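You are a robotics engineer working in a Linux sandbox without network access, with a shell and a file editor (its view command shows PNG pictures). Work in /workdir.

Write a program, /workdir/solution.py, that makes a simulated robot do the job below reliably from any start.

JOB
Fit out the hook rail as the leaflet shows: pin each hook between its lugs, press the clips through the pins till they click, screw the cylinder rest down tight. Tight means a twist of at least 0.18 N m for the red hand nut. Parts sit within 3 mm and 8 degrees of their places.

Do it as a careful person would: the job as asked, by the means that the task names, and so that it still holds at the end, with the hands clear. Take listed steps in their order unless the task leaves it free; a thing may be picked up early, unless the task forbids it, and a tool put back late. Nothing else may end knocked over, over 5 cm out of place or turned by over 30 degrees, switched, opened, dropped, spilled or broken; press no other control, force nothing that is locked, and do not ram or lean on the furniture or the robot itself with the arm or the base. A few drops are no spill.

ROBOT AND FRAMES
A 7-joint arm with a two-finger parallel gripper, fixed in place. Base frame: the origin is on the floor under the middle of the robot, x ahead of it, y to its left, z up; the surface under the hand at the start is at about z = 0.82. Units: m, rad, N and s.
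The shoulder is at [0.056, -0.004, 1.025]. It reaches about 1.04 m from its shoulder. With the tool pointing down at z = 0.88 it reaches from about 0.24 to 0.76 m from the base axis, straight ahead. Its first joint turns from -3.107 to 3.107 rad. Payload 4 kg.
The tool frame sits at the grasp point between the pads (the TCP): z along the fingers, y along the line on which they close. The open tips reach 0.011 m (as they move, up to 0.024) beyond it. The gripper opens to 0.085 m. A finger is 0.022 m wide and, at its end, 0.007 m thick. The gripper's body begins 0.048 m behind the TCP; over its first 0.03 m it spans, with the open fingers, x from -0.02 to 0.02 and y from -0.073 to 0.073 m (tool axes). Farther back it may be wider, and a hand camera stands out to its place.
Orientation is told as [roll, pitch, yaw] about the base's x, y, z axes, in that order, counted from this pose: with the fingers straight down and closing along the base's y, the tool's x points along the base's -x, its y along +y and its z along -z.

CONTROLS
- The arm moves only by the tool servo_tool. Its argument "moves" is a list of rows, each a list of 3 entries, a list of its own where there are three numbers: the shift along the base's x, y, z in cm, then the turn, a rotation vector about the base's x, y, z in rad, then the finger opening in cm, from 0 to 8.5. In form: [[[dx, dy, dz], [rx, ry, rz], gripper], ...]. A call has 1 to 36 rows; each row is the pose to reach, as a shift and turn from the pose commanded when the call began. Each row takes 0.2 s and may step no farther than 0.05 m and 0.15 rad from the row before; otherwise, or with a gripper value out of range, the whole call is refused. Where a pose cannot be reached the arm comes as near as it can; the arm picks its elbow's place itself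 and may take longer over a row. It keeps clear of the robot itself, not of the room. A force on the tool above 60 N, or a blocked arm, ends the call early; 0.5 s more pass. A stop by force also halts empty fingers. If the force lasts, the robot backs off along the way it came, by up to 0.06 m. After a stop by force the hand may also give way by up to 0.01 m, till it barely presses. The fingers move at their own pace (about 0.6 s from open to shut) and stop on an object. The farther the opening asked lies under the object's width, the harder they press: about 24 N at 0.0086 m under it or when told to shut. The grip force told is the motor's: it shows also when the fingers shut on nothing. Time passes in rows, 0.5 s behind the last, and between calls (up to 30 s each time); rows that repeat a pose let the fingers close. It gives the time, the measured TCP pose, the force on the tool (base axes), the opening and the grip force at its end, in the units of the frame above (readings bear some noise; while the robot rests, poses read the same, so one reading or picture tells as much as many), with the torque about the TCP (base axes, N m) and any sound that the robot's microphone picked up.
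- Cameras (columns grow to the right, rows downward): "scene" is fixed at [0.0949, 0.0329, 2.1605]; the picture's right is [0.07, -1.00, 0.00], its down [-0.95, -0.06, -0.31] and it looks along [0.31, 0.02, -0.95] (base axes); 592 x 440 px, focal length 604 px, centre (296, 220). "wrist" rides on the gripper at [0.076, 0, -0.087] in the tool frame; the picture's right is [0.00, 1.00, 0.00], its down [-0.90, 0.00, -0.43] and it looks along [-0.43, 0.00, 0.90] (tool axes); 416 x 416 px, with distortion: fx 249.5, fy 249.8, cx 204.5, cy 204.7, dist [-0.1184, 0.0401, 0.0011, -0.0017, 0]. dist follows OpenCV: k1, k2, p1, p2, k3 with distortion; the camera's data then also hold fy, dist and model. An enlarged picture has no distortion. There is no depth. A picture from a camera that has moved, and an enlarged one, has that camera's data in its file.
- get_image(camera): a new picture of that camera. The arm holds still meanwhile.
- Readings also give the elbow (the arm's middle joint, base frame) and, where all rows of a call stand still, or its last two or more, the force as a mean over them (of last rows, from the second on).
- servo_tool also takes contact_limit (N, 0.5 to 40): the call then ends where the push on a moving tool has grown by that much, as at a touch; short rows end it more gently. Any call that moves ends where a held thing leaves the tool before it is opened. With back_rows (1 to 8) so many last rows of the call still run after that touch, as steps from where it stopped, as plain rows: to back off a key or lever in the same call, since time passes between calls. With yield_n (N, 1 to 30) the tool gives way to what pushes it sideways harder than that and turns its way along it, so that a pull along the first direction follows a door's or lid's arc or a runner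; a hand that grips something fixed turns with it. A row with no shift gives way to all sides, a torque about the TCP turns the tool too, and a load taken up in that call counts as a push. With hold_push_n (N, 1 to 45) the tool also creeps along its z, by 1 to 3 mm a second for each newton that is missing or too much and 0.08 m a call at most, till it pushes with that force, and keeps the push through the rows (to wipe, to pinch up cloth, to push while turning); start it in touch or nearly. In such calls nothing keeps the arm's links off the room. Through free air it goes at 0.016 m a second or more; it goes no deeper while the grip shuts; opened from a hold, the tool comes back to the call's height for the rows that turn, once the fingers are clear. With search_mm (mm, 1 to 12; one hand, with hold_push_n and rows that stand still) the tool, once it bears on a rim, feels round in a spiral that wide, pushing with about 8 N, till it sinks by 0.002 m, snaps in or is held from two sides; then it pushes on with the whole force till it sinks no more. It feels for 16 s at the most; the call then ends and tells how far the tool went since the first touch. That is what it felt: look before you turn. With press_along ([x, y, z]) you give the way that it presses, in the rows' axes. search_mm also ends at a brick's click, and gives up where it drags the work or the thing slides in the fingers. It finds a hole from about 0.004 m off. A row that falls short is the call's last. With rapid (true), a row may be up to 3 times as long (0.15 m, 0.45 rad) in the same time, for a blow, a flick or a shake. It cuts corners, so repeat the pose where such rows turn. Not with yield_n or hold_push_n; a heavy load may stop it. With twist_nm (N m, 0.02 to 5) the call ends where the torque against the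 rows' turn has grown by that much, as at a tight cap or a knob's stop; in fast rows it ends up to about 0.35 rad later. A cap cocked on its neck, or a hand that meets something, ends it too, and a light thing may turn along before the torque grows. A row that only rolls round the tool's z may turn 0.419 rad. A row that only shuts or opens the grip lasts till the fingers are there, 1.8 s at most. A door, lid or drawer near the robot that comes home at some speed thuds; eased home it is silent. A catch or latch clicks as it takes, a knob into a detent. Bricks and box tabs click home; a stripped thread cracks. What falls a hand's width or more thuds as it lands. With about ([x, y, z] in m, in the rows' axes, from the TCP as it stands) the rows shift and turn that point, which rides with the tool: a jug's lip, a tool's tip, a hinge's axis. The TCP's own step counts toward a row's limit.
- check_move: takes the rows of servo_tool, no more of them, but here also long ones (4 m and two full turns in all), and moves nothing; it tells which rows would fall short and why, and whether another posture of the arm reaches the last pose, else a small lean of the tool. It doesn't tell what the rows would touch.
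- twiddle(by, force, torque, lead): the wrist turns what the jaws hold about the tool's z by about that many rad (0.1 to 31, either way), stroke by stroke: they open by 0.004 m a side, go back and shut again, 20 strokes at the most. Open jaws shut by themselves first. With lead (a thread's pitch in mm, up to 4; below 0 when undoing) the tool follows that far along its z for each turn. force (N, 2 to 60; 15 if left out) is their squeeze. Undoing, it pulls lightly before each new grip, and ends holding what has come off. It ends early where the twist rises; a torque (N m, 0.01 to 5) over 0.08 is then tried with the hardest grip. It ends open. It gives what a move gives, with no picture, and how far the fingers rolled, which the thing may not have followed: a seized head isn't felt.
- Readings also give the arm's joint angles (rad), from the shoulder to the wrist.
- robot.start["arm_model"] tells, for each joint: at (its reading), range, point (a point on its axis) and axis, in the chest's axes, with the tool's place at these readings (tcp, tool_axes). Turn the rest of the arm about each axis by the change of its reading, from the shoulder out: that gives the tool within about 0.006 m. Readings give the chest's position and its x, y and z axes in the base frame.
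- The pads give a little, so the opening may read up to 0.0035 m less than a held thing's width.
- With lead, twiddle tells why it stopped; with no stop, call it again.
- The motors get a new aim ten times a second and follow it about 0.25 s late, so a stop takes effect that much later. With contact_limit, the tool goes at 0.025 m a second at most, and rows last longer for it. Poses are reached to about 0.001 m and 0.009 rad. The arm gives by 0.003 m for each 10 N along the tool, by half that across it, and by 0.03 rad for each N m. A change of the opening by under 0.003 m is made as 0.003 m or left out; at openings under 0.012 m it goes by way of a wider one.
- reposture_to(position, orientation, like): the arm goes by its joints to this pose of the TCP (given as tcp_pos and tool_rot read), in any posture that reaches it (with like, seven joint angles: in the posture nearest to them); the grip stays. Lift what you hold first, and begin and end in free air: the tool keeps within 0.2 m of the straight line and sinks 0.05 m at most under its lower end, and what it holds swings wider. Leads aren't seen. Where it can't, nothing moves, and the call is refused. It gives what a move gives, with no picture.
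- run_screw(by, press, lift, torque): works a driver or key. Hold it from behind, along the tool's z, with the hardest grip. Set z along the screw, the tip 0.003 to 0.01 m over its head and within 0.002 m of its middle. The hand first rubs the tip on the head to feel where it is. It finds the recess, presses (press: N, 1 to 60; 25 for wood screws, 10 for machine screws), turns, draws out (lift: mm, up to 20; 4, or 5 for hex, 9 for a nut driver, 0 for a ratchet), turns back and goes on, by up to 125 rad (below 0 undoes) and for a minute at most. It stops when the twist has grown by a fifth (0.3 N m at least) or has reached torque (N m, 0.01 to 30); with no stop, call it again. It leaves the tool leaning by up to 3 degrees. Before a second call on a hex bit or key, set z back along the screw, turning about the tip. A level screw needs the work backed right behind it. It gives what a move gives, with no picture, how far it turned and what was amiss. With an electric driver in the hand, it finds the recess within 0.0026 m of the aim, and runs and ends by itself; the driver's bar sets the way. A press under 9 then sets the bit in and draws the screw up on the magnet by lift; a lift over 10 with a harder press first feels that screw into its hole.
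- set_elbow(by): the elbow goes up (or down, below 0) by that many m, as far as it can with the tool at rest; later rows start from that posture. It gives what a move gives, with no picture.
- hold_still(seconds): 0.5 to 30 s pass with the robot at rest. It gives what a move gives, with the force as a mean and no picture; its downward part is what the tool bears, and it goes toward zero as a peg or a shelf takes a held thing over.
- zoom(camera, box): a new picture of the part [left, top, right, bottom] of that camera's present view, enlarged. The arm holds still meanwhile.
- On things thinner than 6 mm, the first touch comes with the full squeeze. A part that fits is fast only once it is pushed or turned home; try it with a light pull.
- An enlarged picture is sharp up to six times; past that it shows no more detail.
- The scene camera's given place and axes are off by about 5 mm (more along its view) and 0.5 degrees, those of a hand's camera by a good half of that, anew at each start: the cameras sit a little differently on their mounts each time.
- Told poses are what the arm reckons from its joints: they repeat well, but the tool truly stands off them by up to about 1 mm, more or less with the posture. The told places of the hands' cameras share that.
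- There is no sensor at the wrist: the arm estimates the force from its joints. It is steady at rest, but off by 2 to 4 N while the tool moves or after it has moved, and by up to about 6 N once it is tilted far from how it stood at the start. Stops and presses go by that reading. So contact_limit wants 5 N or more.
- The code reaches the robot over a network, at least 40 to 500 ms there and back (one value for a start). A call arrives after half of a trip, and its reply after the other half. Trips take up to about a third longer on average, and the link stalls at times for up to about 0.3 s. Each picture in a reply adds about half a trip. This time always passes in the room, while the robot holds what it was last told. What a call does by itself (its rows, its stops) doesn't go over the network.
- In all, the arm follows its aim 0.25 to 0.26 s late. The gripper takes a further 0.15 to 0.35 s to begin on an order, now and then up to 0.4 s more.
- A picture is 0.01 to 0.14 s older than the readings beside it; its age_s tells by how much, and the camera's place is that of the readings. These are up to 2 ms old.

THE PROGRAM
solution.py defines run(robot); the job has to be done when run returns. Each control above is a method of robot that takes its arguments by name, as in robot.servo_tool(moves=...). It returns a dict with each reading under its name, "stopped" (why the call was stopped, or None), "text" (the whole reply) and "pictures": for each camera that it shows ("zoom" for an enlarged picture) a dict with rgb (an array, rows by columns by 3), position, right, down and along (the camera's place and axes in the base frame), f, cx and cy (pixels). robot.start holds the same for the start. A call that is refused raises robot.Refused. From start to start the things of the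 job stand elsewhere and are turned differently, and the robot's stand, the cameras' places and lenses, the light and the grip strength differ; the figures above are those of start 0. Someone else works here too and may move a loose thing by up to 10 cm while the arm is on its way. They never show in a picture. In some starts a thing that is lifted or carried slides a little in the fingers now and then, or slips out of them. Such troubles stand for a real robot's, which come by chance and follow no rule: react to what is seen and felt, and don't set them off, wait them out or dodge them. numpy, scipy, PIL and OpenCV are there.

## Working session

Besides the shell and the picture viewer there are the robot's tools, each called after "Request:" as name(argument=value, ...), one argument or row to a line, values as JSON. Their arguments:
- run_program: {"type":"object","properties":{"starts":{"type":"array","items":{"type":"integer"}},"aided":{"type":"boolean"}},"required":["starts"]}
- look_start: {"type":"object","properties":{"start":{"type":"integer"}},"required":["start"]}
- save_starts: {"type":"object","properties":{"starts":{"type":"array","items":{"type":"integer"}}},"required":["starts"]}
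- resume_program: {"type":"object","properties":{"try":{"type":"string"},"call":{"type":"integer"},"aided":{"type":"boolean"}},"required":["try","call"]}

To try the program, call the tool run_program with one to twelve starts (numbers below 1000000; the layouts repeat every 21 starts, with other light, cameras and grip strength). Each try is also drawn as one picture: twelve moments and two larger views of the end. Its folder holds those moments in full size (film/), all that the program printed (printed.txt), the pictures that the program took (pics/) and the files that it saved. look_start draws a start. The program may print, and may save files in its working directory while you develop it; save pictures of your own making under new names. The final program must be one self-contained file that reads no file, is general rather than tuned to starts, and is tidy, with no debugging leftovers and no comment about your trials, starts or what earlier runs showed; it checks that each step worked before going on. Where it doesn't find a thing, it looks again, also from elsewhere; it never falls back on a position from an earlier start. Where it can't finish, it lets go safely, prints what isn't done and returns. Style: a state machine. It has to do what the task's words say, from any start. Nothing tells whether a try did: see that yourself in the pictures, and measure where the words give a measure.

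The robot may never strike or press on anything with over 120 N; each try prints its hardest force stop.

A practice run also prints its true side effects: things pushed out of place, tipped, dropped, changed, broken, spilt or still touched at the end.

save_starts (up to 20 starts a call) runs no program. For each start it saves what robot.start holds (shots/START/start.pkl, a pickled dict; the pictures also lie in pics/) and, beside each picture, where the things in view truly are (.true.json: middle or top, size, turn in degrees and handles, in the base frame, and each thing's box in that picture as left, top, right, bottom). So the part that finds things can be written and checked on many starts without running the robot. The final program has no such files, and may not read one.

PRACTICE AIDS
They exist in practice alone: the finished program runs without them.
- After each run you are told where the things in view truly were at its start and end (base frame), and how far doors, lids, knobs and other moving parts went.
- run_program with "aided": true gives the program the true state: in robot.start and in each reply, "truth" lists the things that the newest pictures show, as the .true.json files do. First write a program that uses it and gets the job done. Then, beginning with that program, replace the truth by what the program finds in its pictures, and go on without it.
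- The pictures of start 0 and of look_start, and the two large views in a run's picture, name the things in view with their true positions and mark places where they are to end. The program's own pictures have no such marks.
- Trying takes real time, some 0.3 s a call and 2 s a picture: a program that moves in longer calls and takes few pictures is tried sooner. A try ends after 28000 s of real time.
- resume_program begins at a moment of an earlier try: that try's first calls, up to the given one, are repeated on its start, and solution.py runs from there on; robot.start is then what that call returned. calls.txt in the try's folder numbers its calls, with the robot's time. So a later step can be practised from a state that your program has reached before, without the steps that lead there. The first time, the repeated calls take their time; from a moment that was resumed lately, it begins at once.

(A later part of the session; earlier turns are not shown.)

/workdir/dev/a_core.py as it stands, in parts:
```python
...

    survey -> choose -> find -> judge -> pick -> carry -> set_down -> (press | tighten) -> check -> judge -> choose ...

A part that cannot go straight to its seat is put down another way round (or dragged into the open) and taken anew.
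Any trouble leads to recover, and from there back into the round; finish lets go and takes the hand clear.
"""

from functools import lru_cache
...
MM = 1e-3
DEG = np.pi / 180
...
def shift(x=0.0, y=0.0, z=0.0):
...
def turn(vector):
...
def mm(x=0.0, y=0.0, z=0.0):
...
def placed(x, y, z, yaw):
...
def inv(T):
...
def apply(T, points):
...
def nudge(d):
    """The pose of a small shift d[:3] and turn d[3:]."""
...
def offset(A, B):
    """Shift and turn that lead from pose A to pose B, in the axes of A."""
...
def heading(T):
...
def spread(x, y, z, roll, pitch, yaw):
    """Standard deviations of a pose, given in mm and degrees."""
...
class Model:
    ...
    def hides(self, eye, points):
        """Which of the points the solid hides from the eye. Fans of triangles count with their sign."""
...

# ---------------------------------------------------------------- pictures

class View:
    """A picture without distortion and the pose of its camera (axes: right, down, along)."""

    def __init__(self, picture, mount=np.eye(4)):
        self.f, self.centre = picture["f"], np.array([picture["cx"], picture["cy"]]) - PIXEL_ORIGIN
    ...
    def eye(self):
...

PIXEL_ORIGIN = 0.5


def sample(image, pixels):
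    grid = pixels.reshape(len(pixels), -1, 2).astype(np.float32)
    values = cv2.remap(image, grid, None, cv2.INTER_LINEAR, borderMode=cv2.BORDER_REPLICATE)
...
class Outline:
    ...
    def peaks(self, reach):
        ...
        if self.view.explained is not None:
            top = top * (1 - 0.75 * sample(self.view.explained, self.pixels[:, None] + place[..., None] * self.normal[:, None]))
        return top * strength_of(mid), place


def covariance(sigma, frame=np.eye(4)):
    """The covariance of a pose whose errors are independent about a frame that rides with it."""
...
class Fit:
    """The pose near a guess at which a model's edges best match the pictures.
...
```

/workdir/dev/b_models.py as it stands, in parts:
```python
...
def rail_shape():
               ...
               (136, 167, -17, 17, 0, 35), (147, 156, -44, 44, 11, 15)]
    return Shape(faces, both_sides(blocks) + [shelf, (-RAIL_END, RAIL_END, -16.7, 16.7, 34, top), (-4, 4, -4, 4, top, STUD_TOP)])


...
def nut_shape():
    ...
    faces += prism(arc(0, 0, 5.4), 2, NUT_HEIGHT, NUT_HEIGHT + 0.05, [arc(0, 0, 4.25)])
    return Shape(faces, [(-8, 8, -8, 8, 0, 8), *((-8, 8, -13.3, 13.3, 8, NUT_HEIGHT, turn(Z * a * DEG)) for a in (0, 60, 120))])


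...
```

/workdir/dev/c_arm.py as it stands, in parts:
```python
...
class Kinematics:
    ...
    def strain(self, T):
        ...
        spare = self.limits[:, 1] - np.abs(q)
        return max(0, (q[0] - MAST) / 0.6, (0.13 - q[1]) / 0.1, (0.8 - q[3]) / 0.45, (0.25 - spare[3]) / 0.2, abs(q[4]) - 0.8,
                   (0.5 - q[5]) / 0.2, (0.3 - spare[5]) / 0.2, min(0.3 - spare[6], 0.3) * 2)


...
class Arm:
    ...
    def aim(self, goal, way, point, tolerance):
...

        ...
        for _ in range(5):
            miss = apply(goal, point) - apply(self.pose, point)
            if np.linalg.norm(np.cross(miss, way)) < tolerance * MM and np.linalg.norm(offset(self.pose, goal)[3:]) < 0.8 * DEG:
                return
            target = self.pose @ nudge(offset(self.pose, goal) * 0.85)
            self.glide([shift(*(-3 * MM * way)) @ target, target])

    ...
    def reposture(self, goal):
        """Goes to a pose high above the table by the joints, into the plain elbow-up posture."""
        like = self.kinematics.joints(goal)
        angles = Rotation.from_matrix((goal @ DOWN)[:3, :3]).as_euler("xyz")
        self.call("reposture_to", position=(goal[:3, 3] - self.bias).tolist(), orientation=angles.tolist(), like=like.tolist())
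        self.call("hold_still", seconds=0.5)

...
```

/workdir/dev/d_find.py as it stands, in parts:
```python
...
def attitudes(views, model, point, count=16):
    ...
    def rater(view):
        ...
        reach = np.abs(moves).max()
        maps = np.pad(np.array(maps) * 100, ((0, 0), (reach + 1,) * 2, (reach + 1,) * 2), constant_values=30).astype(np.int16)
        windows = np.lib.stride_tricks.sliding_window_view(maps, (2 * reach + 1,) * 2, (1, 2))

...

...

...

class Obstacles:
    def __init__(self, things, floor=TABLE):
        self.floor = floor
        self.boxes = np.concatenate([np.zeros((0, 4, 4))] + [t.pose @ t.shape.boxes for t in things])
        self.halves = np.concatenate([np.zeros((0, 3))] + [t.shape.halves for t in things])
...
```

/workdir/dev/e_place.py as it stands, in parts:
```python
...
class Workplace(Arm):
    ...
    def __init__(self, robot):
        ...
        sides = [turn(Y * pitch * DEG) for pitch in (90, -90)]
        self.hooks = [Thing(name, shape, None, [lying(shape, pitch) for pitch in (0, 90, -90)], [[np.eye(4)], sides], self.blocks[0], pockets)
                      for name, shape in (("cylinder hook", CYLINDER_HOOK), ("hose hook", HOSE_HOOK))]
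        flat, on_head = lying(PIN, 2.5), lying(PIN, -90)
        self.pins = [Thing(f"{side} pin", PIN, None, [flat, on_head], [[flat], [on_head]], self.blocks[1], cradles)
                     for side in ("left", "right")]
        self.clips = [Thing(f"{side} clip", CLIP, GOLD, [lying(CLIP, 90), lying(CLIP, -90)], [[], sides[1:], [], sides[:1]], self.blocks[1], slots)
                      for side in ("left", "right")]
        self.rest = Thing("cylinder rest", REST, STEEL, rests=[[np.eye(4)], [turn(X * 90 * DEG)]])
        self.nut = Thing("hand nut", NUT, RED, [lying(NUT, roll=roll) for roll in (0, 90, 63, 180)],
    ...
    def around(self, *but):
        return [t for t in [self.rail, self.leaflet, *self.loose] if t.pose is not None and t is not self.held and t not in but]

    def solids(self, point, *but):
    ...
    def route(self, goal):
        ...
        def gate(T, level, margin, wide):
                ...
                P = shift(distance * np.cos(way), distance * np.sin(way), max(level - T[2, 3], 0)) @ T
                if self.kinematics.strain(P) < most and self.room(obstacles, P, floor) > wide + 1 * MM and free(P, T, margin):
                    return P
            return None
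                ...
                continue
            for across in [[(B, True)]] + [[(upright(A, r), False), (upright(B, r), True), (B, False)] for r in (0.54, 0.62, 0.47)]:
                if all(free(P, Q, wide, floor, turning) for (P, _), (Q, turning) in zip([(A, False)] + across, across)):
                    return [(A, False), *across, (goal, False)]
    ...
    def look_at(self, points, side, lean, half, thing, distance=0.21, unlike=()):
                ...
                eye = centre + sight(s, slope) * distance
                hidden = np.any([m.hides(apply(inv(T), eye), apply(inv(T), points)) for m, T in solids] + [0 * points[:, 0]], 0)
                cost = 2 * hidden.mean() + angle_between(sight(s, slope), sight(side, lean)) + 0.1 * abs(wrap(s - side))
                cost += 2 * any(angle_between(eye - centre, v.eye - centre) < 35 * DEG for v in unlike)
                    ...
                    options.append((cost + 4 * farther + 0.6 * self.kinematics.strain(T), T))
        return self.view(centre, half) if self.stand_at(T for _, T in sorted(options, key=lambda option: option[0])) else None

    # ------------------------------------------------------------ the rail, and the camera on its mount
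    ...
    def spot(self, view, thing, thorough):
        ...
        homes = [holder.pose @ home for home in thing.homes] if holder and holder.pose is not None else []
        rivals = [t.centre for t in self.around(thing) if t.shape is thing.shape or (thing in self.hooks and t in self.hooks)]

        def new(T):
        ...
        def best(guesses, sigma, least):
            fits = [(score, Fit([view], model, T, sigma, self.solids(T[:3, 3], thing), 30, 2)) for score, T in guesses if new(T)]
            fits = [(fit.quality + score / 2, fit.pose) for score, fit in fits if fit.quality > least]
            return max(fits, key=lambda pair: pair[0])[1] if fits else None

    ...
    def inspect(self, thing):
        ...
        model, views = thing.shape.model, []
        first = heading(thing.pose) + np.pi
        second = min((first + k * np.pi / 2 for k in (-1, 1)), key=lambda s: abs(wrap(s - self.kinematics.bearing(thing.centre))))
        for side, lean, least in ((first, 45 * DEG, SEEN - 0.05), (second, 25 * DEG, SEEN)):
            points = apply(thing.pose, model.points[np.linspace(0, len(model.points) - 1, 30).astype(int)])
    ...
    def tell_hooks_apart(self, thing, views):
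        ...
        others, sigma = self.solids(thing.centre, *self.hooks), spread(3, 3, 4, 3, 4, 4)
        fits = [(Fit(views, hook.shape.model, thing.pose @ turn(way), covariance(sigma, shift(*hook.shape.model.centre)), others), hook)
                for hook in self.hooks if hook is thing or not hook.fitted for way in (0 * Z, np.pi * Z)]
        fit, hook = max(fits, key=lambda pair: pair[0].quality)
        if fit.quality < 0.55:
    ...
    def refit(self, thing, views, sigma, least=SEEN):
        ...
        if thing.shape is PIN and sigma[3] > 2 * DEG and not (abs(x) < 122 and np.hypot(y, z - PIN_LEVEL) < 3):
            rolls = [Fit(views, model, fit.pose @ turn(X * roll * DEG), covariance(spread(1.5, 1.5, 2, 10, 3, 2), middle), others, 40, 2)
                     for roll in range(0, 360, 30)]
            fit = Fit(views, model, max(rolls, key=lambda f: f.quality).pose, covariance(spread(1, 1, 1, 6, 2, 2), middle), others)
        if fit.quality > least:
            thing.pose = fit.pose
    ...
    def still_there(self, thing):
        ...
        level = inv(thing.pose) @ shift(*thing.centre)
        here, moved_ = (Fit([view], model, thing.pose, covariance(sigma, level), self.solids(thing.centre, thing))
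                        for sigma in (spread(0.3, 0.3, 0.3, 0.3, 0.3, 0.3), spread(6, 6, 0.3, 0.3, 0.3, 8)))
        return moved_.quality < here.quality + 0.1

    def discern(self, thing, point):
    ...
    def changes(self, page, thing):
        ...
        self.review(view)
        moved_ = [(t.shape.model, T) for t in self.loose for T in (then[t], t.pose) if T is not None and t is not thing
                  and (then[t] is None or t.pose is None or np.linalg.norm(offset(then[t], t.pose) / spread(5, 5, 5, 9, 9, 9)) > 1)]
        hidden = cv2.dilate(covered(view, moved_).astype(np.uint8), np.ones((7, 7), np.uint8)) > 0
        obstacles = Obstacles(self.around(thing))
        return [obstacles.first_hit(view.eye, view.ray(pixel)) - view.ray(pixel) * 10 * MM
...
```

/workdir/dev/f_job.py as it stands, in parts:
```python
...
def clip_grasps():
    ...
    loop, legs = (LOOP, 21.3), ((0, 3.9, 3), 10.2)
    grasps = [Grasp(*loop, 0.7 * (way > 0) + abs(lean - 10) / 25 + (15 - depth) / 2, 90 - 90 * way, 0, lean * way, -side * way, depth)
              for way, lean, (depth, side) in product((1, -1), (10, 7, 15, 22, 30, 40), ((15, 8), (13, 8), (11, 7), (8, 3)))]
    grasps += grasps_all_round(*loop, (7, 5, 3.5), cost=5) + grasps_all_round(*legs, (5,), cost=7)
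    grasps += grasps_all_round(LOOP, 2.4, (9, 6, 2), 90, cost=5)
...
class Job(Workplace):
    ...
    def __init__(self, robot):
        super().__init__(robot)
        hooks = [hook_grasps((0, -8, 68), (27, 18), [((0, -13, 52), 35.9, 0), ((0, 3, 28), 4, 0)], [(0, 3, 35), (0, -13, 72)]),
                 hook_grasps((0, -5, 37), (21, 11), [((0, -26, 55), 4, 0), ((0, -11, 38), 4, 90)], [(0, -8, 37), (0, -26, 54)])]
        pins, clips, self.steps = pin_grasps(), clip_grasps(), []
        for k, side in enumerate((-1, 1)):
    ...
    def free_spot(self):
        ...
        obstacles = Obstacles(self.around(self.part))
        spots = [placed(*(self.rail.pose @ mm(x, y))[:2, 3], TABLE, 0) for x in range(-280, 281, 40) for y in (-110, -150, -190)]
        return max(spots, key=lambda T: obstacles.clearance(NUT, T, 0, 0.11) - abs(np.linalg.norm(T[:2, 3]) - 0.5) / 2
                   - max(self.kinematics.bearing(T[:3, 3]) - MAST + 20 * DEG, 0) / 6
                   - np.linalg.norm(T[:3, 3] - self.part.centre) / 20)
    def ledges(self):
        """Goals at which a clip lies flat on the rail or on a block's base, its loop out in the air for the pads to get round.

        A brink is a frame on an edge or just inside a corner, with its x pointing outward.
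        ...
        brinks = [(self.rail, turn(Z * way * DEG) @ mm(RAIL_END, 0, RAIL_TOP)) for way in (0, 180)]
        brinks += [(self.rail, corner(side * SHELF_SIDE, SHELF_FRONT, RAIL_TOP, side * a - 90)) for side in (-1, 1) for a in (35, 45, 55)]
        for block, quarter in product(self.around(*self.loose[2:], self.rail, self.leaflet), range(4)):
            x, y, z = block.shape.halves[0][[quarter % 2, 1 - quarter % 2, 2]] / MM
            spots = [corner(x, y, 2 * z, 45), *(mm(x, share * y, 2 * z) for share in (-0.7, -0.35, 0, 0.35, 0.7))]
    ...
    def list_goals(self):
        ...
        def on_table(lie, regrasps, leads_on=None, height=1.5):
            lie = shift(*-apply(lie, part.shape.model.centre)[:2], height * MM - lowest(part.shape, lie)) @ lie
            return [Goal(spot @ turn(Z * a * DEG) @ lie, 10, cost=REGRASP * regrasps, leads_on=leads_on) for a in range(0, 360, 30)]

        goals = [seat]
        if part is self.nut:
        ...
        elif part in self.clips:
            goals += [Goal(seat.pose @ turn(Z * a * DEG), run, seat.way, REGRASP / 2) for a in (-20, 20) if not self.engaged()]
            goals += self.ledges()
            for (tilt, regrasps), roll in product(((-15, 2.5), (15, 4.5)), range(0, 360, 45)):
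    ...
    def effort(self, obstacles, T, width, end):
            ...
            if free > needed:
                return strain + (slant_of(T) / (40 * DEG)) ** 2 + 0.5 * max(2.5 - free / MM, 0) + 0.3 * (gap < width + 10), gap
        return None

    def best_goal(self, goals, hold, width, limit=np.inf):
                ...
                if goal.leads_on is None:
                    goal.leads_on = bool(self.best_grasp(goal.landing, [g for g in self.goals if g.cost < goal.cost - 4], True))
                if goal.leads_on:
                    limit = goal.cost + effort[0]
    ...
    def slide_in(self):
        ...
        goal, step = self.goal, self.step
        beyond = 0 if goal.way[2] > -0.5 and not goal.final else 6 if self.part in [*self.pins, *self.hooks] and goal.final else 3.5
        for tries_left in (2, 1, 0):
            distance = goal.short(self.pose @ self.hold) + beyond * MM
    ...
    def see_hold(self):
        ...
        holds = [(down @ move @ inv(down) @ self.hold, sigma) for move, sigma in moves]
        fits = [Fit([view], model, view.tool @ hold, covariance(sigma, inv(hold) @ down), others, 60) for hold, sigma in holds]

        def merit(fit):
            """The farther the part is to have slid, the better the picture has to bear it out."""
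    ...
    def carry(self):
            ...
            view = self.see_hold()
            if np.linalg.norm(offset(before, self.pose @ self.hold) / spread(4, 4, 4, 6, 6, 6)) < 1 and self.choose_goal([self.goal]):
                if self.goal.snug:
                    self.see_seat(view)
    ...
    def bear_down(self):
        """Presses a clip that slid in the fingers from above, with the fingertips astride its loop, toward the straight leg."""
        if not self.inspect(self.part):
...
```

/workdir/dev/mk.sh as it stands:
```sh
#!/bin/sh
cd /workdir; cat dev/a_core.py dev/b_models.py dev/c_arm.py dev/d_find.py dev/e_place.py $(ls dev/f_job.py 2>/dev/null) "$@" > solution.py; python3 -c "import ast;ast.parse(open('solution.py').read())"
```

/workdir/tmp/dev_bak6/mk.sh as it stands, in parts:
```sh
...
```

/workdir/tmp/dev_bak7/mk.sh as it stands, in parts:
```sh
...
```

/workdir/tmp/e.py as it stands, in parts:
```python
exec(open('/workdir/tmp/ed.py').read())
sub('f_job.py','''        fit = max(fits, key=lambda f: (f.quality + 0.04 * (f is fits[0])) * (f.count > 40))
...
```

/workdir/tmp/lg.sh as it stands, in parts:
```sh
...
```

```bash
cd /workdir; python3 - <<'E'
import glob,json
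for n in range(20):
    fs=glob.glob(f'shots/{n}/pics/000_scene*.true.json')+glob.glob(f'shots/{n}/*scene*.true.json')
    t=json.load(open(fs[0]))['things']
    print(n,min(x['foot_top_z'][0] for x in t if 'foot_top_z' in x),end='; ')
exec(open('tmp/ed.py').read())
sub('a_core.py','''

PIXEL_ORIGIN = 0.5

''','\n','''# ---------------------------------------------------------------- pictures

''','''# ---------------------------------------------------------------- pictures

PIXEL_ORIGIN = 0.5


''',
'''            top = top * (1 - 0.75 * sample(self.view.explained, self.pixels[:, None] + place[..., None] * self.normal[:, None]))
''','''            found = self.pixels[:, None] + place[..., None] * self.normal[:, None]
            top = top * (1 - 0.75 * sample(self.view.explained, found))
''',
'''    survey -> choose -> find -> judge -> pick -> carry -> set_down -> (press | tighten) -> check -> judge -> choose ...

A part that cannot go straight to its seat is put down another way round (or dragged into the open) and taken anew.
Any trouble leads to recover, and from there back into the round; finish lets go and takes the hand clear.
''','''    survey -> choose -> find -> judge -> pick -> carry -> set_down -> (press | tighten) -> check -> judge -> choose ...

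A part that cannot go straight to its seat is put down another way round (or dragged into the open) and taken anew.
A part that was left short of its seat is pushed on (push_on), and a clip that did not click is pressed from above
(bear_down). Any trouble leads to recover, and from there back into the round; finish lets go and takes the hand clear.
''')
sub('b_models.py','''    return Shape(faces, both_sides(blocks) + [shelf, (-RAIL_END, RAIL_END, -16.7, 16.7, 34, top), (-4, 4, -4, 4, top, STUD_TOP)])
''','''    middle = [shelf, (-RAIL_END, RAIL_END, -16.7, 16.7, 34, top), (-4, 4, -4, 4, top, STUD_TOP)]
    return Shape(faces, both_sides(blocks) + middle)
''','''    return Shape(faces, [(-8, 8, -8, 8, 0, 8), *((-8, 8, -13.3, 13.3, 8, NUT_HEIGHT, turn(Z * a * DEG)) for a in (0, 60, 120))])
''','''    knob = [(-8, 8, -13.3, 13.3, 8, NUT_HEIGHT, turn(Z * a * DEG)) for a in (0, 60, 120)]
    return Shape(faces, [(-8, 8, -8, 8, 0, 8), *knob])
''')
sub('c_arm.py','''        return max(0, (q[0] - MAST) / 0.6, (0.13 - q[1]) / 0.1, (0.8 - q[3]) / 0.45, (0.25 - spare[3]) / 0.2, abs(q[4]) - 0.8,
                   (0.5 - q[5]) / 0.2, (0.3 - spare[5]) / 0.2, min(0.3 - spare[6], 0.3) * 2)
''','''        return max(0, (q[0] - MAST) / 0.6, (0.13 - q[1]) / 0.1, (0.8 - q[3]) / 0.45, (0.25 - spare[3]) / 0.2,
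                   abs(q[4]) - 0.8, (0.5 - q[5]) / 0.2, (0.3 - spare[5]) / 0.2, min(0.3 - spare[6], 0.3) * 2)
''','''            miss = apply(goal, point) - apply(self.pose, point)
            if np.linalg.norm(np.cross(miss, way)) < tolerance * MM and np.linalg.norm(offset(self.pose, goal)[3:]) < 0.8 * DEG:
                return
            target = self.pose @ nudge(offset(self.pose, goal) * 0.85)
''','''            miss, error = apply(goal, point) - apply(self.pose, point), offset(self.pose, goal)
            if np.linalg.norm(np.cross(miss, way)) < tolerance * MM and np.linalg.norm(error[3:]) < 0.8 * DEG:
                return
            target = self.pose @ nudge(error * 0.85)
''','''        like = self.kinematics.joints(goal)
        angles = Rotation.from_matrix((goal @ DOWN)[:3, :3]).as_euler("xyz")
        self.call("reposture_to", position=(goal[:3, 3] - self.bias).tolist(), orientation=angles.tolist(), like=like.tolist())
''','''        like, position = self.kinematics.joints(goal), goal[:3, 3] - self.bias
        angles = Rotation.from_matrix((goal @ DOWN)[:3, :3]).as_euler("xyz")
        self.call("reposture_to", position=position.tolist(), orientation=angles.tolist(), like=like.tolist())
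''')
sub('d_find.py','''        maps = np.pad(np.array(maps) * 100, ((0, 0), (reach + 1,) * 2, (reach + 1,) * 2), constant_values=30).astype(np.int16)
''','''        border = (reach + 1,) * 2
        maps = np.pad(np.array(maps) * 100, ((0, 0), border, border), constant_values=30).astype(np.int16)
''','''class Obstacles:
''','''class Obstacles:
    """The boxes of some things, and the level of what they stand on."""

''')
sub('e_place.py','''        self.hooks = [Thing(name, shape, None, [lying(shape, pitch) for pitch in (0, 90, -90)], [[np.eye(4)], sides], self.blocks[0], pockets)
''','''        self.hooks = [Thing(name, shape, None, [lying(shape, pitch) for pitch in (0, 90, -90)], [[np.eye(4)], sides],
                            self.blocks[0], pockets)
''','''        self.clips = [Thing(f"{side} clip", CLIP, GOLD, [lying(CLIP, 90), lying(CLIP, -90)], [[], sides[1:], [], sides[:1]], self.blocks[1], slots)
''','''        self.clips = [Thing(f"{side} clip", CLIP, GOLD, [lying(CLIP, 90), lying(CLIP, -90)], [[], sides[1:], [], sides[:1]],
                            self.blocks[1], slots)
''','''        return [t for t in [self.rail, self.leaflet, *self.loose] if t.pose is not None and t is not self.held and t not in but]
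''','''        """The things whose places are known, apart from the one held and the given ones."""
        return [t for t in [self.rail, self.leaflet, *self.loose] if t.pose is not None and t not in (self.held, *but)]
''','''                if self.kinematics.strain(P) < most and self.room(obstacles, P, floor) > wide + 1 * MM and free(P, T, margin):
''','''                if (self.kinematics.strain(P) < most and self.room(obstacles, P, floor) > wide + 1 * MM
                        and free(P, T, margin)):
''','''            for across in [[(B, True)]] + [[(upright(A, r), False), (upright(B, r), True), (B, False)] for r in (0.54, 0.62, 0.47)]:
''','''            detours = [[(upright(A, r), False), (upright(B, r), True), (B, False)] for r in (0.54, 0.62, 0.47)]
            for across in [[(B, True)], *detours]:
''','''                hidden = np.any([m.hides(apply(inv(T), eye), apply(inv(T), points)) for m, T in solids] + [0 * points[:, 0]], 0)
''','''                hidden = np.zeros(len(points), bool)
                for model, T in solids:
                    hidden |= model.hides(apply(inv(T), eye), apply(inv(T), points))
''','''        return self.view(centre, half) if self.stand_at(T for _, T in sorted(options, key=lambda option: option[0])) else None
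''','''        options.sort(key=lambda option: option[0])
        return self.view(centre, half) if self.stand_at(T for _, T in options) else None
''','''        rivals = [t.centre for t in self.around(thing) if t.shape is thing.shape or (thing in self.hooks and t in self.hooks)]
''','''        rivals = [t.centre for t in self.around(thing) if t.shape is thing.shape or {t, thing} == set(self.hooks)]
''','''            fits = [(score, Fit([view], model, T, sigma, self.solids(T[:3, 3], thing), 30, 2)) for score, T in guesses if new(T)]
''','''            fits = [(score, Fit([view], model, T, sigma, self.solids(T[:3, 3], thing), 30, 2))
                    for score, T in guesses if new(T)]
''','''        first = heading(thing.pose) + np.pi
        second = min((first + k * np.pi / 2 for k in (-1, 1)), key=lambda s: abs(wrap(s - self.kinematics.bearing(thing.centre))))
''','''        first, outward = heading(thing.pose) + np.pi, self.kinematics.bearing(thing.centre)
        second = min((first + k * np.pi / 2 for k in (-1, 1)), key=lambda side: abs(wrap(side - outward)))
''','''        fits = [(Fit(views, hook.shape.model, thing.pose @ turn(way), covariance(sigma, shift(*hook.shape.model.centre)), others), hook)
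                for hook in self.hooks if hook is thing or not hook.fitted for way in (0 * Z, np.pi * Z)]
''','''        priors = {hook: covariance(sigma, shift(*hook.shape.model.centre)) for hook in self.hooks}
        fits = [(Fit(views, hook.shape.model, thing.pose @ turn(way), priors[hook], others), hook)
                for hook in self.hooks if hook is thing or not hook.fitted for way in (0 * Z, np.pi * Z)]
''','''            rolls = [Fit(views, model, fit.pose @ turn(X * roll * DEG), covariance(spread(1.5, 1.5, 2, 10, 3, 2), middle), others, 40, 2)
                     for roll in range(0, 360, 30)]
            fit = Fit(views, model, max(rolls, key=lambda f: f.quality).pose, covariance(spread(1, 1, 1, 6, 2, 2), middle), others)
''','''            wide, narrow = covariance(spread(1.5, 1.5, 2, 10, 3, 2), middle), covariance(spread(1, 1, 1, 6, 2, 2), middle)
            rolls = [Fit(views, model, fit.pose @ turn(X * roll * DEG), wide, others, 40, 2) for roll in range(0, 360, 30)]
            fit = Fit(views, model, max(rolls, key=lambda f: f.quality).pose, narrow, others)
''','''        moved_ = [(t.shape.model, T) for t in self.loose for T in (then[t], t.pose) if T is not None and t is not thing
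                  and (then[t] is None or t.pose is None or np.linalg.norm(offset(then[t], t.pose) / spread(5, 5, 5, 9, 9, 9)) > 1)]
        hidden = cv2.dilate(covered(view, moved_).astype(np.uint8), np.ones((7, 7), np.uint8)) > 0
''','''        shifted = [t for t in self.loose if then[t] is None or t.pose is None
                   or np.linalg.norm(offset(then[t], t.pose) / spread(5, 5, 5, 9, 9, 9)) > 1]
        known = [(t.shape.model, T) for t in shifted for T in (then[t], t.pose) if T is not None and t is not thing]
        hidden = cv2.dilate(covered(view, known).astype(np.uint8), np.ones((7, 7), np.uint8)) > 0
''','''        here, moved_ = (Fit([view], model, thing.pose, covariance(sigma, level), self.solids(thing.centre, thing))
                        for sigma in (spread(0.3, 0.3, 0.3, 0.3, 0.3, 0.3), spread(6, 6, 0.3, 0.3, 0.3, 8)))
        return moved_.quality < here.quality + 0.1
''','''        here, nearby = (Fit([view], model, thing.pose, covariance(sigma, level), self.solids(thing.centre, thing))
                        for sigma in (spread(0.3, 0.3, 0.3, 0.3, 0.3, 0.3), spread(6, 6, 0.3, 0.3, 0.3, 8)))
        return nearby.quality < here.quality + 0.1
''')
sub('f_job.py','''    grasps = [Grasp(*loop, 0.7 * (way > 0) + abs(lean - 10) / 25 + (15 - depth) / 2, 90 - 90 * way, 0, lean * way, -side * way, depth)
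              for way, lean, (depth, side) in product((1, -1), (10, 7, 15, 22, 30, 40), ((15, 8), (13, 8), (11, 7), (8, 3)))]
''','''    leans, reaches = (10, 7, 15, 22, 30, 40), ((15, 8), (13, 8), (11, 7), (8, 3))
    grasps = [Grasp(*loop, 0.7 * (way > 0) + abs(lean - 10) / 25 + (15 - depth) / 2,
                    90 - 90 * way, 0, lean * way, -side * way, depth)
              for way, lean, (depth, side) in product((1, -1), leans, reaches)]
''','''        hooks = [hook_grasps((0, -8, 68), (27, 18), [((0, -13, 52), 35.9, 0), ((0, 3, 28), 4, 0)], [(0, 3, 35), (0, -13, 72)]),
                 hook_grasps((0, -5, 37), (21, 11), [((0, -26, 55), 4, 0), ((0, -11, 38), 4, 90)], [(0, -8, 37), (0, -26, 54)])]
''','''        hooks = [hook_grasps((0, -8, 68), (27, 18), flats=[((0, -13, 52), 35.9, 0), ((0, 3, 28), 4, 0)],
                             edges=[(0, 3, 35), (0, -13, 72)]),
                 hook_grasps((0, -5, 37), (21, 11), flats=[((0, -26, 55), 4, 0), ((0, -11, 38), 4, 90)],
                             edges=[(0, -8, 37), (0, -26, 54)])]
''','''        spots = [placed(*(self.rail.pose @ mm(x, y))[:2, 3], TABLE, 0) for x in range(-280, 281, 40) for y in (-110, -150, -190)]
''','''        spots = [placed(*(self.rail.pose @ mm(x, y))[:2, 3], TABLE, 0)
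                 for x, y in product(range(-280, 281, 40), (-110, -150, -190))]
''','''Goals at which a clip lies flat on the rail or on a block's base, its loop out in the air for the pads to get round.
''','''Goals at which a clip lies flat on the rail or a block's base, its loop out in the air for the pads.
''','''        brinks += [(self.rail, corner(side * SHELF_SIDE, SHELF_FRONT, RAIL_TOP, side * a - 90)) for side in (-1, 1) for a in (35, 45, 55)]
''','''        brinks += [(self.rail, corner(side * SHELF_SIDE, SHELF_FRONT, RAIL_TOP, side * a - 90))
                   for side, a in product((-1, 1), (35, 45, 55))]
''','''            return [Goal(spot @ turn(Z * a * DEG) @ lie, 10, cost=REGRASP * regrasps, leads_on=leads_on) for a in range(0, 360, 30)]
''','''            return [Goal(spot @ turn(Z * a * DEG) @ lie, 10, cost=REGRASP * regrasps, leads_on=leads_on)
                    for a in range(0, 360, 30)]
''','''            goals += [Goal(seat.pose @ turn(Z * a * DEG), run, seat.way, REGRASP / 2) for a in (-20, 20) if not self.engaged()]
''','''            if not self.engaged():
                goals += [Goal(seat.pose @ turn(Z * a * DEG), run, seat.way, REGRASP / 2) for a in (-20, 20)]
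''','''                return strain + (slant_of(T) / (40 * DEG)) ** 2 + 0.5 * max(2.5 - free / MM, 0) + 0.3 * (gap < width + 10), gap
''','''                cramped = 0.5 * max(2.5 - free / MM, 0) + 0.3 * (gap < width + 10)
                return strain + (slant_of(T) / (40 * DEG)) ** 2 + cramped, gap
''','''                    goal.leads_on = bool(self.best_grasp(goal.landing, [g for g in self.goals if g.cost < goal.cost - 4], True))
''','''                    cheaper = [other for other in self.goals if other.cost < goal.cost - 4]
                    goal.leads_on = bool(self.best_grasp(goal.landing, cheaper, True))
''','''        beyond = 0 if goal.way[2] > -0.5 and not goal.final else 6 if self.part in [*self.pins, *self.hooks] and goal.final else 3.5
''','''        if goal.final:
            beyond = 6 if self.part in [*self.pins, *self.hooks] else 3.5
        else:
            beyond = 3.5 if goal.way[2] < -0.5 else 0
''','''        fits = [Fit([view], model, view.tool @ hold, covariance(sigma, inv(hold) @ down), others, 60) for hold, sigma in holds]
''','''        fits = [Fit([view], model, view.tool @ hold, covariance(sigma, inv(hold) @ down), others, 60)
                for hold, sigma in holds]
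''','''            if np.linalg.norm(offset(before, self.pose @ self.hold) / spread(4, 4, 4, 6, 6, 6)) < 1 and self.choose_goal([self.goal]):
''','''            miss = offset(before, self.pose @ self.hold)
            if np.linalg.norm(miss / spread(4, 4, 4, 6, 6, 6)) < 1 and self.choose_goal([self.goal]):
''','''Presses a clip that slid in the fingers from above, with the fingertips astride its loop, toward the straight leg.''','''Presses a clip that has not clicked from above, the fingertips astride its loop, nearer the straight leg.''')
E
dev/mk.sh; awk 'length>124 {print FILENAME":"FNR": "length}' dev/[a-f]_*.py; cat tmp/plan0.py | head -30; grep -n "def sample" -B6 dev/a_core.py
```

```text
0 0.82; 1 0.815; 2 0.814; 3 0.82; 4 0.814; 5 0.82; 6 0.82; 7 0.818; 8 0.809; 9 0.818; 10 0.818; 11 0.82; 12 0.82; 13 0.82; 14 0.814; 15 0.82; 16 0.816; 17 0.818; 18 0.816; 19 0.82; dev/f_job.py:31: 125
exec(open('/workdir/dev/tools.py').read())
class R: pass
def job(n):
    r=R(); r.start=pickle.load(open(f'/workdir/shots/{n}/start.pkl','rb')); return Job(r)
def P(x,y,z,a,b,c):
    T=mm(x,y,z); T[:3,:3]=Rotation.from_euler('xyz',(a,b,c),degrees=True).as_matrix(); return T
_gi=Grasp.__init__
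def _g(self,*a,**k): _gi(self,*a,**k); self.args=[np.round(x,1).tolist() for x in a]+list(k.items())
Grasp.__init__=_g
232-
233-    def pixel(self, point):
234-        """The width of a pixel at a point."""
235-        return max((point - self.eye) @ self.pose[:3, 2], 0.02) / self.f
236-
237-
238:def sample(image, pixels):
```

```bash
cd /workdir; python3 - <<'E'
import glob,json
for n in (0,1,2,8,14):
    fs=glob.glob(f'shots/{n}/pics/000_scene*.true.json')+glob.glob(f'shots/{n}/*scene*.true.json')
    t=json.load(open(fs[0]))['things']
    print(n,[(x['name'],x['foot_top_z']) for x in t if x['foot_top_z'][0]<0.8205])
E
```

```text
0 [('cylinder rest', [0.82, 0.836]), ('red hand nut', [0.82, 0.84]), ('pin block', [0.82, 0.845]), ('leaflet', [0.82, 1.085])]
1 [('clevis pin', [0.815, 0.849]), ('cylinder rest', [0.82, 0.836]), ('red hand nut', [0.82, 0.84]), ('hook block', [0.82, 0.838])]
2 [('clevis pin', [0.814, 0.845]), ('cylinder rest', [0.82, 0.836]), ('red hand nut', [0.82, 0.84]), ('pin block', [0.82, 0.845]), ('leaflet', [0.82, 1.085])]
8 [('clevis pin', [0.809, 0.845]), ('cylinder rest', [0.82, 0.836]), ('red hand nut', [0.82, 0.84]), ('hook block', [0.82, 0.838])]
14 [('clevis pin', [0.814, 0.839]), ('cylinder rest', [0.82, 0.836]), ('red hand nut', [0.82, 0.84]), ('hook block', [0.82, 0.838])]
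```

```bash
cd /workdir; dev/mk.sh dev/dbg.py
```

```text
(no output)
```

Request:
run_program(
  starts=[22,23,24,26,27,28],
)

```text
start 22: the program ran to its end; ended at 1038 s after 394 calls; force stops 0; side effects: none; picture: runs/056_start22/film.png
truly, at the start (base frame, m): cylinder hook middle [0.039, 0.536, 0.873], turned -47.0 degrees; clevis pin middle [0.345, 0.259, 0.832], turned 104.0 degrees; hose hook middle [-0.005, 0.585, 0.865], turned -47.0 degrees; clevis pin middle [0.436, 0.216, 0.845], turned 59.0 degrees; cylinder rest middle [0.191, 0.396, 0.828], turned 110.0 degrees; hitch clip middle [0.476, 0.176, 0.852], turned -31.0 degrees; hitch clip middle [0.505, 0.223, 0.852], turned -31.0 degrees; red hand nut middle [0.364, 0.353, 0.83], turned -61.0 degrees; hook block middle [0.023, 0.566, 0.829], turned -47.0 degrees
truly, at the end (base frame, m): cylinder hook middle [0.267, 0.534, 0.931], turned -45.0 degrees; clevis pin middle [0.418, 0.395, 0.901], turned 134.0 degrees; hose hook middle [0.415, 0.387, 0.923], turned -45.0 degrees; clevis pin middle [0.275, 0.539, 0.901], turned -44.0 degrees; cylinder rest middle [0.335, 0.455, 0.894], turned -45.0 degrees; hitch clip middle [0.401, 0.399, 0.911], turned 134.0 degrees; hitch clip middle [0.292, 0.536, 0.91], turned -45.0 degrees; red hand nut middle [0.346, 0.467, 0.9], turned 161.0 degrees; leaflet middle [0.515, 0.518, 0.953], turned -47.0 degrees; pin block middle [0.438, 0.219, 0.832], turned -31.0 degrees
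Trouble: the left pin stuck 26 mm before its seat.
The hook rail is fitted out.

start 23: the program ran to its end; ended at 1037 s after 377 calls; force stops 0; side effects: none; picture: runs/056_start23/film.png
truly, at the start (base frame, m): cylinder hook middle [0.094, 0.512, 0.873], turned -83.0 degrees; clevis pin middle [0.448, 0.259, 0.83], turned 74.0 degrees; hose hook middle [0.088, 0.578, 0.865], turned -83.0 degrees; clevis pin middle [0.49, 0.155, 0.845], turned 25.0 degrees; cylinder rest middle [0.32, 0.387, 0.828], turned -80.0 degrees; hitch clip middle [0.501, 0.1, 0.852], turned -65.0 degrees; hitch clip middle [0.552, 0.124, 0.852], turned -65.0 degrees; red hand nut middle [0.388, 0.497, 0.83], turned 161.0 degrees; pin block middle [0.494, 0.157, 0.832], turned -65.0 degrees
truly, at the end (base frame, m): cylinder hook middle [0.301, 0.499, 0.931], turned -45.0 degrees; clevis pin middle [0.454, 0.36, 0.901], turned 134.0 degrees; hose hook middle [0.451, 0.353, 0.923], turned -45.0 degrees; clevis pin middle [0.311, 0.503, 0.901], turned -44.0 degrees; cylinder rest middle [0.37, 0.42, 0.894], turned -45.0 degrees; hitch clip middle [0.328, 0.5, 0.91], turned -45.0 degrees; hitch clip middle [0.437, 0.364, 0.911], turned 134.0 degrees; red hand nut middle [0.382, 0.431, 0.9], turned 113.0 degrees; leaflet middle [0.498, 0.613, 0.953], turned -52.0 degrees; pin block middle [0.494, 0.157, 0.832], turned -65.0 degrees; hook block middle [0.099, 0.546, 0.829], turned -83.0 degrees
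The hook rail is fitted out.

start 24: the program ran to its end; ended at 1422 s after 622 calls; force stops 0; side effects: none; picture: runs/056_start24/film.png
truly, at the start (base frame, m): cylinder hook middle [0.511, 0.427, 0.873], turned -53.0 degrees; clevis pin middle [0.67, -0.085, 0.845], turned -30.0 degrees; hose hook middle [0.473, 0.48, 0.865], turned -53.0 degrees; clevis pin middle [0.642, -0.132, 0.845], turned -30.0 degrees; cylinder rest middle [0.475, 0.164, 0.828], turned 45.0 degrees; red hand nut middle [0.683, 0.179, 0.83], turned -61.0 degrees; hook block middle [0.498, 0.458, 0.829], turned -53.0 degrees
truly, at the end (base frame, m): cylinder hook middle [0.616, 0.29, 0.931], turned -92.0 degrees; clevis pin middle [0.625, 0.286, 0.901], turned -92.0 degrees; hose hook middle [0.618, 0.08, 0.923], turned -89.0 degrees; clevis pin middle [0.625, 0.083, 0.901], turned 88.0 degrees; cylinder rest middle [0.608, 0.185, 0.894], turned -90.0 degrees; hitch clip middle [0.616, 0.098, 0.911], turned 88.0 degrees; hitch clip middle [0.635, 0.272, 0.91], turned -91.0 degrees; red hand nut middle [0.625, 0.185, 0.9], turned 141.0 degrees; leaflet middle [0.857, 0.228, 0.953], turned -92.0 degrees; hook block middle [0.498, 0.458, 0.829], turned -53.0 degrees; pin block middle [0.646, -0.134, 0.832], turned -120.0 degrees
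Trouble: the cylinder hook stuck 18 mm before its seat.
Trouble: the cylinder hook stuck 17 mm before its seat.
Trouble: the cylinder hook stuck 17 mm before its seat.
Trouble: the cylinder hook stuck 23 mm before its seat.
The hook rail is fitted out.

start 26: the program ran to its end; ended at 1363 s after 573 calls; force stops 0; side effects: none; picture: runs/056_start26/film.png
truly, at the start (base frame, m): cylinder hook middle [0.105, 0.562, 0.873], turned -55.0 degrees; clevis pin middle [0.543, 0.274, 0.845], turned 64.0 degrees; hose hook middle [0.069, 0.617, 0.865], turned -55.0 degrees; clevis pin middle [0.592, 0.25, 0.845], turned 64.0 degrees; cylinder rest middle [0.344, 0.429, 0.828], turned 65.0 degrees; hitch clip middle [0.636, 0.214, 0.852], turned -26.0 degrees; hitch clip middle [0.66, 0.264, 0.852], turned -26.0 degrees; red hand nut middle [0.541, 0.386, 0.83], turned 142.0 degrees; pin block middle [0.594, 0.254, 0.832], turned -26.0 degrees
truly, at the end (base frame, m): cylinder hook middle [0.302, 0.569, 0.931], turned -46.0 degrees; clevis pin middle [0.311, 0.574, 0.901], turned -44.0 degrees; hose hook middle [0.45, 0.423, 0.923], turned -45.0 degrees; clevis pin middle [0.453, 0.43, 0.901], turned 134.0 degrees; cylinder rest middle [0.371, 0.491, 0.894], turned -45.0 degrees; hitch clip middle [0.328, 0.571, 0.91], turned -45.0 degrees; hitch clip middle [0.436, 0.434, 0.91], turned 134.0 degrees; red hand nut middle [0.382, 0.502, 0.9], turned 174.0 degrees; leaflet middle [0.559, 0.602, 0.953], turned -40.0 degrees; hook block middle [0.095, 0.595, 0.829], turned -56.0 degrees; pin block middle [0.594, 0.254, 0.832], turned -26.0 degrees
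Trouble: the left clip is no longer where it was.
Trouble: the arm stopped (stopped in row 9: the held thing left the tool).
The hook rail is fitted out.

start 27: the program ran to its end; ended at 952 s after 381 calls; force stops 0; side effects: none; picture: runs/056_start27/film.png
truly, at the start (base frame, m): cylinder hook middle [0.217, 0.542, 0.873], turned -14.0 degrees; clevis pin middle [0.413, 0.224, 0.834], turned -63.0 degrees; hose hook middle [0.153, 0.559, 0.865], turned -14.0 degrees; clevis pin middle [0.502, 0.199, 0.845], turned 67.0 degrees; cylinder rest middle [0.318, 0.399, 0.828], turned 2.0 degrees; hitch clip middle [0.547, 0.165, 0.852], turned -23.0 degrees; hitch clip middle [0.569, 0.217, 0.852], turned -23.0 degrees; red hand nut middle [0.478, 0.477, 0.83], turned 134.0 degrees; hook block middle [0.187, 0.558, 0.829], turned -14.0 degrees
truly, at the end (base frame, m): cylinder hook middle [0.373, 0.499, 0.931], turned -45.0 degrees; clevis pin middle [0.381, 0.503, 0.901], turned -44.0 degrees; hose hook middle [0.521, 0.352, 0.923], turned -44.0 degrees; clevis pin middle [0.524, 0.359, 0.901], turned 134.0 degrees; cylinder rest middle [0.441, 0.419, 0.894], turned -45.0 degrees; hitch clip middle [0.399, 0.5, 0.91], turned -45.0 degrees; hitch clip middle [0.507, 0.363, 0.91], turned 135.0 degrees; red hand nut middle [0.453, 0.431, 0.9], turned -43.0 degrees; leaflet middle [0.566, 0.614, 0.953], turned -42.0 degrees; pin block middle [0.503, 0.205, 0.832], turned -22.0 degrees; hook block middle [0.187, 0.559, 0.829], turned -14.0 degrees
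The hook rail is fitted out.

start 28: the program ran to its end; ended at 1601 s after 666 calls; force stops 0; side effects: none; picture: runs/056_start28/film.png
truly, at the start (base frame, m): cylinder hook middle [0.223, 0.61, 0.873], turned -12.0 degrees; clevis pin middle [0.543, 0.293, 0.828], turned 6.0 degrees; hose hook middle [0.159, 0.625, 0.865], turned -12.0 degrees; clevis pin middle [0.612, 0.213, 0.845], turned 43.0 degrees; cylinder rest middle [0.188, 0.411, 0.828], turned -29.0 degrees; hitch clip middle [0.64, 0.164, 0.852], turned -47.0 degrees; red hand nut middle [0.322, 0.342, 0.83], turned -24.0 degrees
truly, at the end (base frame, m): cylinder hook middle [0.302, 0.499, 0.931], turned -45.0 degrees; clevis pin middle [0.454, 0.359, 0.901], turned 133.0 degrees; hose hook middle [0.45, 0.352, 0.923], turned -45.0 degrees; clevis pin middle [0.31, 0.503, 0.901], turned -47.0 degrees; cylinder rest middle [0.37, 0.42, 0.894], turned -45.0 degrees; hitch clip middle [0.326, 0.499, 0.911], turned -43.0 degrees; hitch clip middle [0.438, 0.363, 0.911], turned 139.0 degrees; red hand nut middle [0.382, 0.431, 0.9], turned 114.0 degrees; leaflet middle [0.464, 0.631, 0.953], turned -49.0 degrees; hook block middle [0.193, 0.626, 0.829], turned -12.0 degrees; pin block middle [0.616, 0.216, 0.832], turned -47.0 degrees
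Trouble: the arm stopped (stopped in row 6: the held thing left the tool).
Trouble: the left clip is no longer where it was.
Trouble: the right clip stuck 15 mm before its seat.
Trouble: the right clip stuck 15 mm before its seat.
The hook rail is fitted out.
```

```bash
cd /workdir; tmp/lg.sh 056_start24 30 330 150
```

```text
[60] mount [ 0.51 0.5 -1.18 0.02 -0.26 0.13] rail [625.07 185.86 819.84 0.04 0.06 -89.97] missing []
[60] == find cylinder hook t 114
[71] seat miss [518.07 432.52 840.3 -0.03 0.07 -53.5 ] fitted False
[71] grasp [[0, -8, 68], 12, 0.0, -90, ('lean', 0), ('depth', 27)] gap 24 slant 0 0.1 s
[79] hold change [-0.45 0.03 0.25 -0.21 0.26 -0.25] w 12.1 grip 21.6 q 0.75
[82] hold change [-0.37 -0.01 0.22 0.01 0.31 0.25] w 12.1 grip 21.8 q 0.76
[89] {'cl': 5} stop: row 26: touch {} F [ 2. -0.8 0.6] w 12.1
[89] part vs goal [-0.83 -0.01 -1.29 0.39 0.05 0.16]
[97] seat miss [-0.93 -2.92 -7.3 -2.95 -0.07 -0.25] fitted False
[97] grasp [[0, -8, 68], 12, 0.3, -90, ('lean', 12), ('depth', 27)] gap 24 slant 9 0.1 s
[110] hold change [-0.41 -0.47 -0.29 -0.3 -0.26 0.61] w 12.1 grip 21.8 q 0.7
[112] hold change [-0.08 0.38 -0.21 0.43 0.14 -0.94] w 12.1 grip 21.5 q 0.74
[115] {'cl': 5} stop: row 13: touch {} F [ 0.6 -1.2 -0.7] w 12.1
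[115] part vs goal [-0.34 -0.74 17.56 -0.04 -0.07 0. ]
[115] >> feel_round 
[116] {} F [-1.05 -1.15 4.85] w 12.1
[118] !! TROUBLE the cylinder hook stuck 18 mm before its seat
[120] hold change [ 0.29 -0.25 0.31 -0.32 0.9 0.82] w 12.1 grip 21.5 q 0.7
[122] hold change [-0.22 0.28 -0.25 0.28 0.44 -1.19] w 12.1 grip 22.3 q 0.71
[129] {'cl': 5} stop: row 13: touch {} F [ 0.9 -1.6 0. ] w 12.1
[129] part vs goal [ 0.62 0.21 17.48 0.32 -0.06 -0.36]
[129] >> feel_round 
[132] !! TROUBLE the cylinder hook stuck 17 mm before its seat
[134] hold change [ 0.05 -0.28 0.03 -0.48 1.33 0.25] w 12.1 grip 22.1 q 0.72
[136] hold change [ 0.02 0.27 0.25 0.21 -0.16 -0.96] w 12.1 grip 21.7 q 0.73
[138] {'cl': 5} stop: row 13: touch {} F [ 0.1 -0.7 -0.9] w 12.1
[138] part vs goal [ 0.07 -0.66 17.48 -0.1 0.02 0.02]
[138] >> feel_round 
[141] !! TROUBLE the cylinder hook stuck 17 mm before its seat
[143] hold change [ 0.08 -0.32 0.01 -0.32 1.14 -0.16] w 12.1 grip 21.9 q 0.75
[143] goal cost 10
[147] hold change [-0.23 0.05 -0.4 0.1 0.32 0.02] w 12.1 grip 22.0 q 0.75
[147] goal cost 10
[154] part vs goal [ 0.6 -0.73 -3.27 -0.21 0.07 0.08]
[164] seat miss [475.42 -81.5 832.79 0.2 -0.06 -1.06] fitted False
[164] grasp [[0, -8, 68], 12, 0.0, -90, ('lean', 0), ('depth', 27)] gap 24 slant 0 0.1 s
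[174] hold change [-0.25 0.28 0.32 -0.33 -0.28 0.12] w 12.1 grip 22.3 q 0.76
[178] hold change [-0.45 -0.01 0.24 0.17 0.55 0.23] w 12.1 grip 21.5 q 0.72
[180] {'cl': 5} stop: row 25: touch {} F [ 1.1 -0.7 1.4] w 12.1
[180] part vs goal [-0.12 0.23 -0.93 0.01 0.05 0.01]
[188] seat miss [-0.74 -3.46 -2.03 -4.32 0.44 -0.01] fitted False
[188] grasp [[0, -8, 68], 12, 0.3, -90, ('lean', 12), ('depth', 27)] gap 24 slant 8 0.0 s
[198] hold change [-1.68 -0.16 -0.13 -0.64 4.65 -0.88] w 12.1 grip 21.8 q 0.83
[200] hold change [-0.16 -0.05 0.08 -0.09 -0.03 -0.03] w 12.1 grip 21.5 q 0.83
[207] {'cl': 5} stop: row 9: touch {} F [-0.1 -2.3 0.4] w 12.1
[207] part vs goal [-0.55 -0.35 23.41 -0.02 0.19 0.45]
[207] >> feel_round 
[208] {} F [-1.18 -1.15 5.78] w 12.1
[210] !! TROUBLE the cylinder hook stuck 23 mm before its seat
[212] hold change [-0.11 0.03 0.11 0.22 0.23 -0.28] w 12.1 grip 21.5 q 0.83
[213] hold change [-0.12 -0.03 0.1 -0.03 0.1 -0.17] w 12.1 grip 21.5 q 0.83
[217] {'cl': 5} stop: row 27: touch {} F [ 0.5 -1. -0.3] w 12.1
[217] part vs goal [-0.09 0.04 -2.26 0.03 -0.08 -0.11]
[225] seat miss [-0.62 0.63 -0.84 -0.17 -0.25 -0.79] fitted True
[225] == find left pin t 438
[233] seat miss [655.43 -75.6 842.44 0.76 0.16 -30.32] fitted False
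[233] grasp [[-4.9, 0.0, 0.0], 22.0, 1.7, 0, 5, -3, 10, 3] gap 34 slant 6 1.4 s
[242] hold change [-0.7 -0.42 0.62 0.24 0. -0.83] w 22.0 grip 21.4 q 0.62
[246] hold change [ 0.3 0.04 -0.31 -0.66 -0.02 0.01] w 22.0 grip 22.0 q 0.8
[253] {'cl': 10} F [ 3.4 4.4 -2.2] w 22.0
[254] {'cl': 10} F [ 4.92 10.89 -3.03] w 22.0
[254] part vs goal [ 0.37 -0.42 0.24 -0.06 0.58 0.04]
[265] seat miss [-0.42 -0.34 -0.4 -4.39 0.15 -0.13] fitted True
[265] == find left clip t 523
[272] seat miss [ 641.49 -195.32 827.55 -1.82 -0.38 -119.2 ] fitted False
[272] grasp [[0.0, 9.4, 37.8], 21.3, 0.1, 180, 0, -7, 8, 15] gap 33 slant 7 0.1 s
[280] hold change [-0.15 0.14 0.09 0.83 -0.8 0.23] w 21.1 grip 21.8 q 0.64
[286] hold change [-0.29 -0.4 0.24 -0.55 0.21 0.18] w 21.1 grip 21.5 q 0.68
[288] {'cl': 5} stop: row 19: touch {} F [-0.82 -0.59 5.45] w 21.1
[288] part vs goal [ 0.43 -0.06 -0. -0.51 -0.24 0.26]
[288] == press left clip t 573
[289] {} F [-0.71 -0.44 5.95] w 21.1
[290] {} F [-1.24 -0.58 10.94] w 21.1
[291] {} F [-1.47 -0.31 12.26] w 21.1
[292] {} F [-0.44 -0.06 12.05] w 20.9
[293] {} F [-1.45 -1.31 13.4 ] w 20.9
[296] == bear_down left clip t 586
[318] {} F [ 3.61 -1.25 5.02] w 17.6
[319] {} F [ 4.51 -1. 7.26] w 18.0
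[320] {} F [ 5.41 -1.14 8.89] w 18.0
[321] {} F [ 6.16 -1.01 10.96] w 18.5
[322] {} F [ 7.34 -0.98 13.25] w 18.7
[323] {} F [ 7.34 -1. 14.36] w 18.7
[324] {} stop: None {'heard': 'snap'} F [ 7.75 -1.12 16.4 ] w 18.7
[325] {} F [ 3.7 -1.54 5.03] w 17.6
[326] {} F [ 3.63 -1.45 4.99] w 17.6
```

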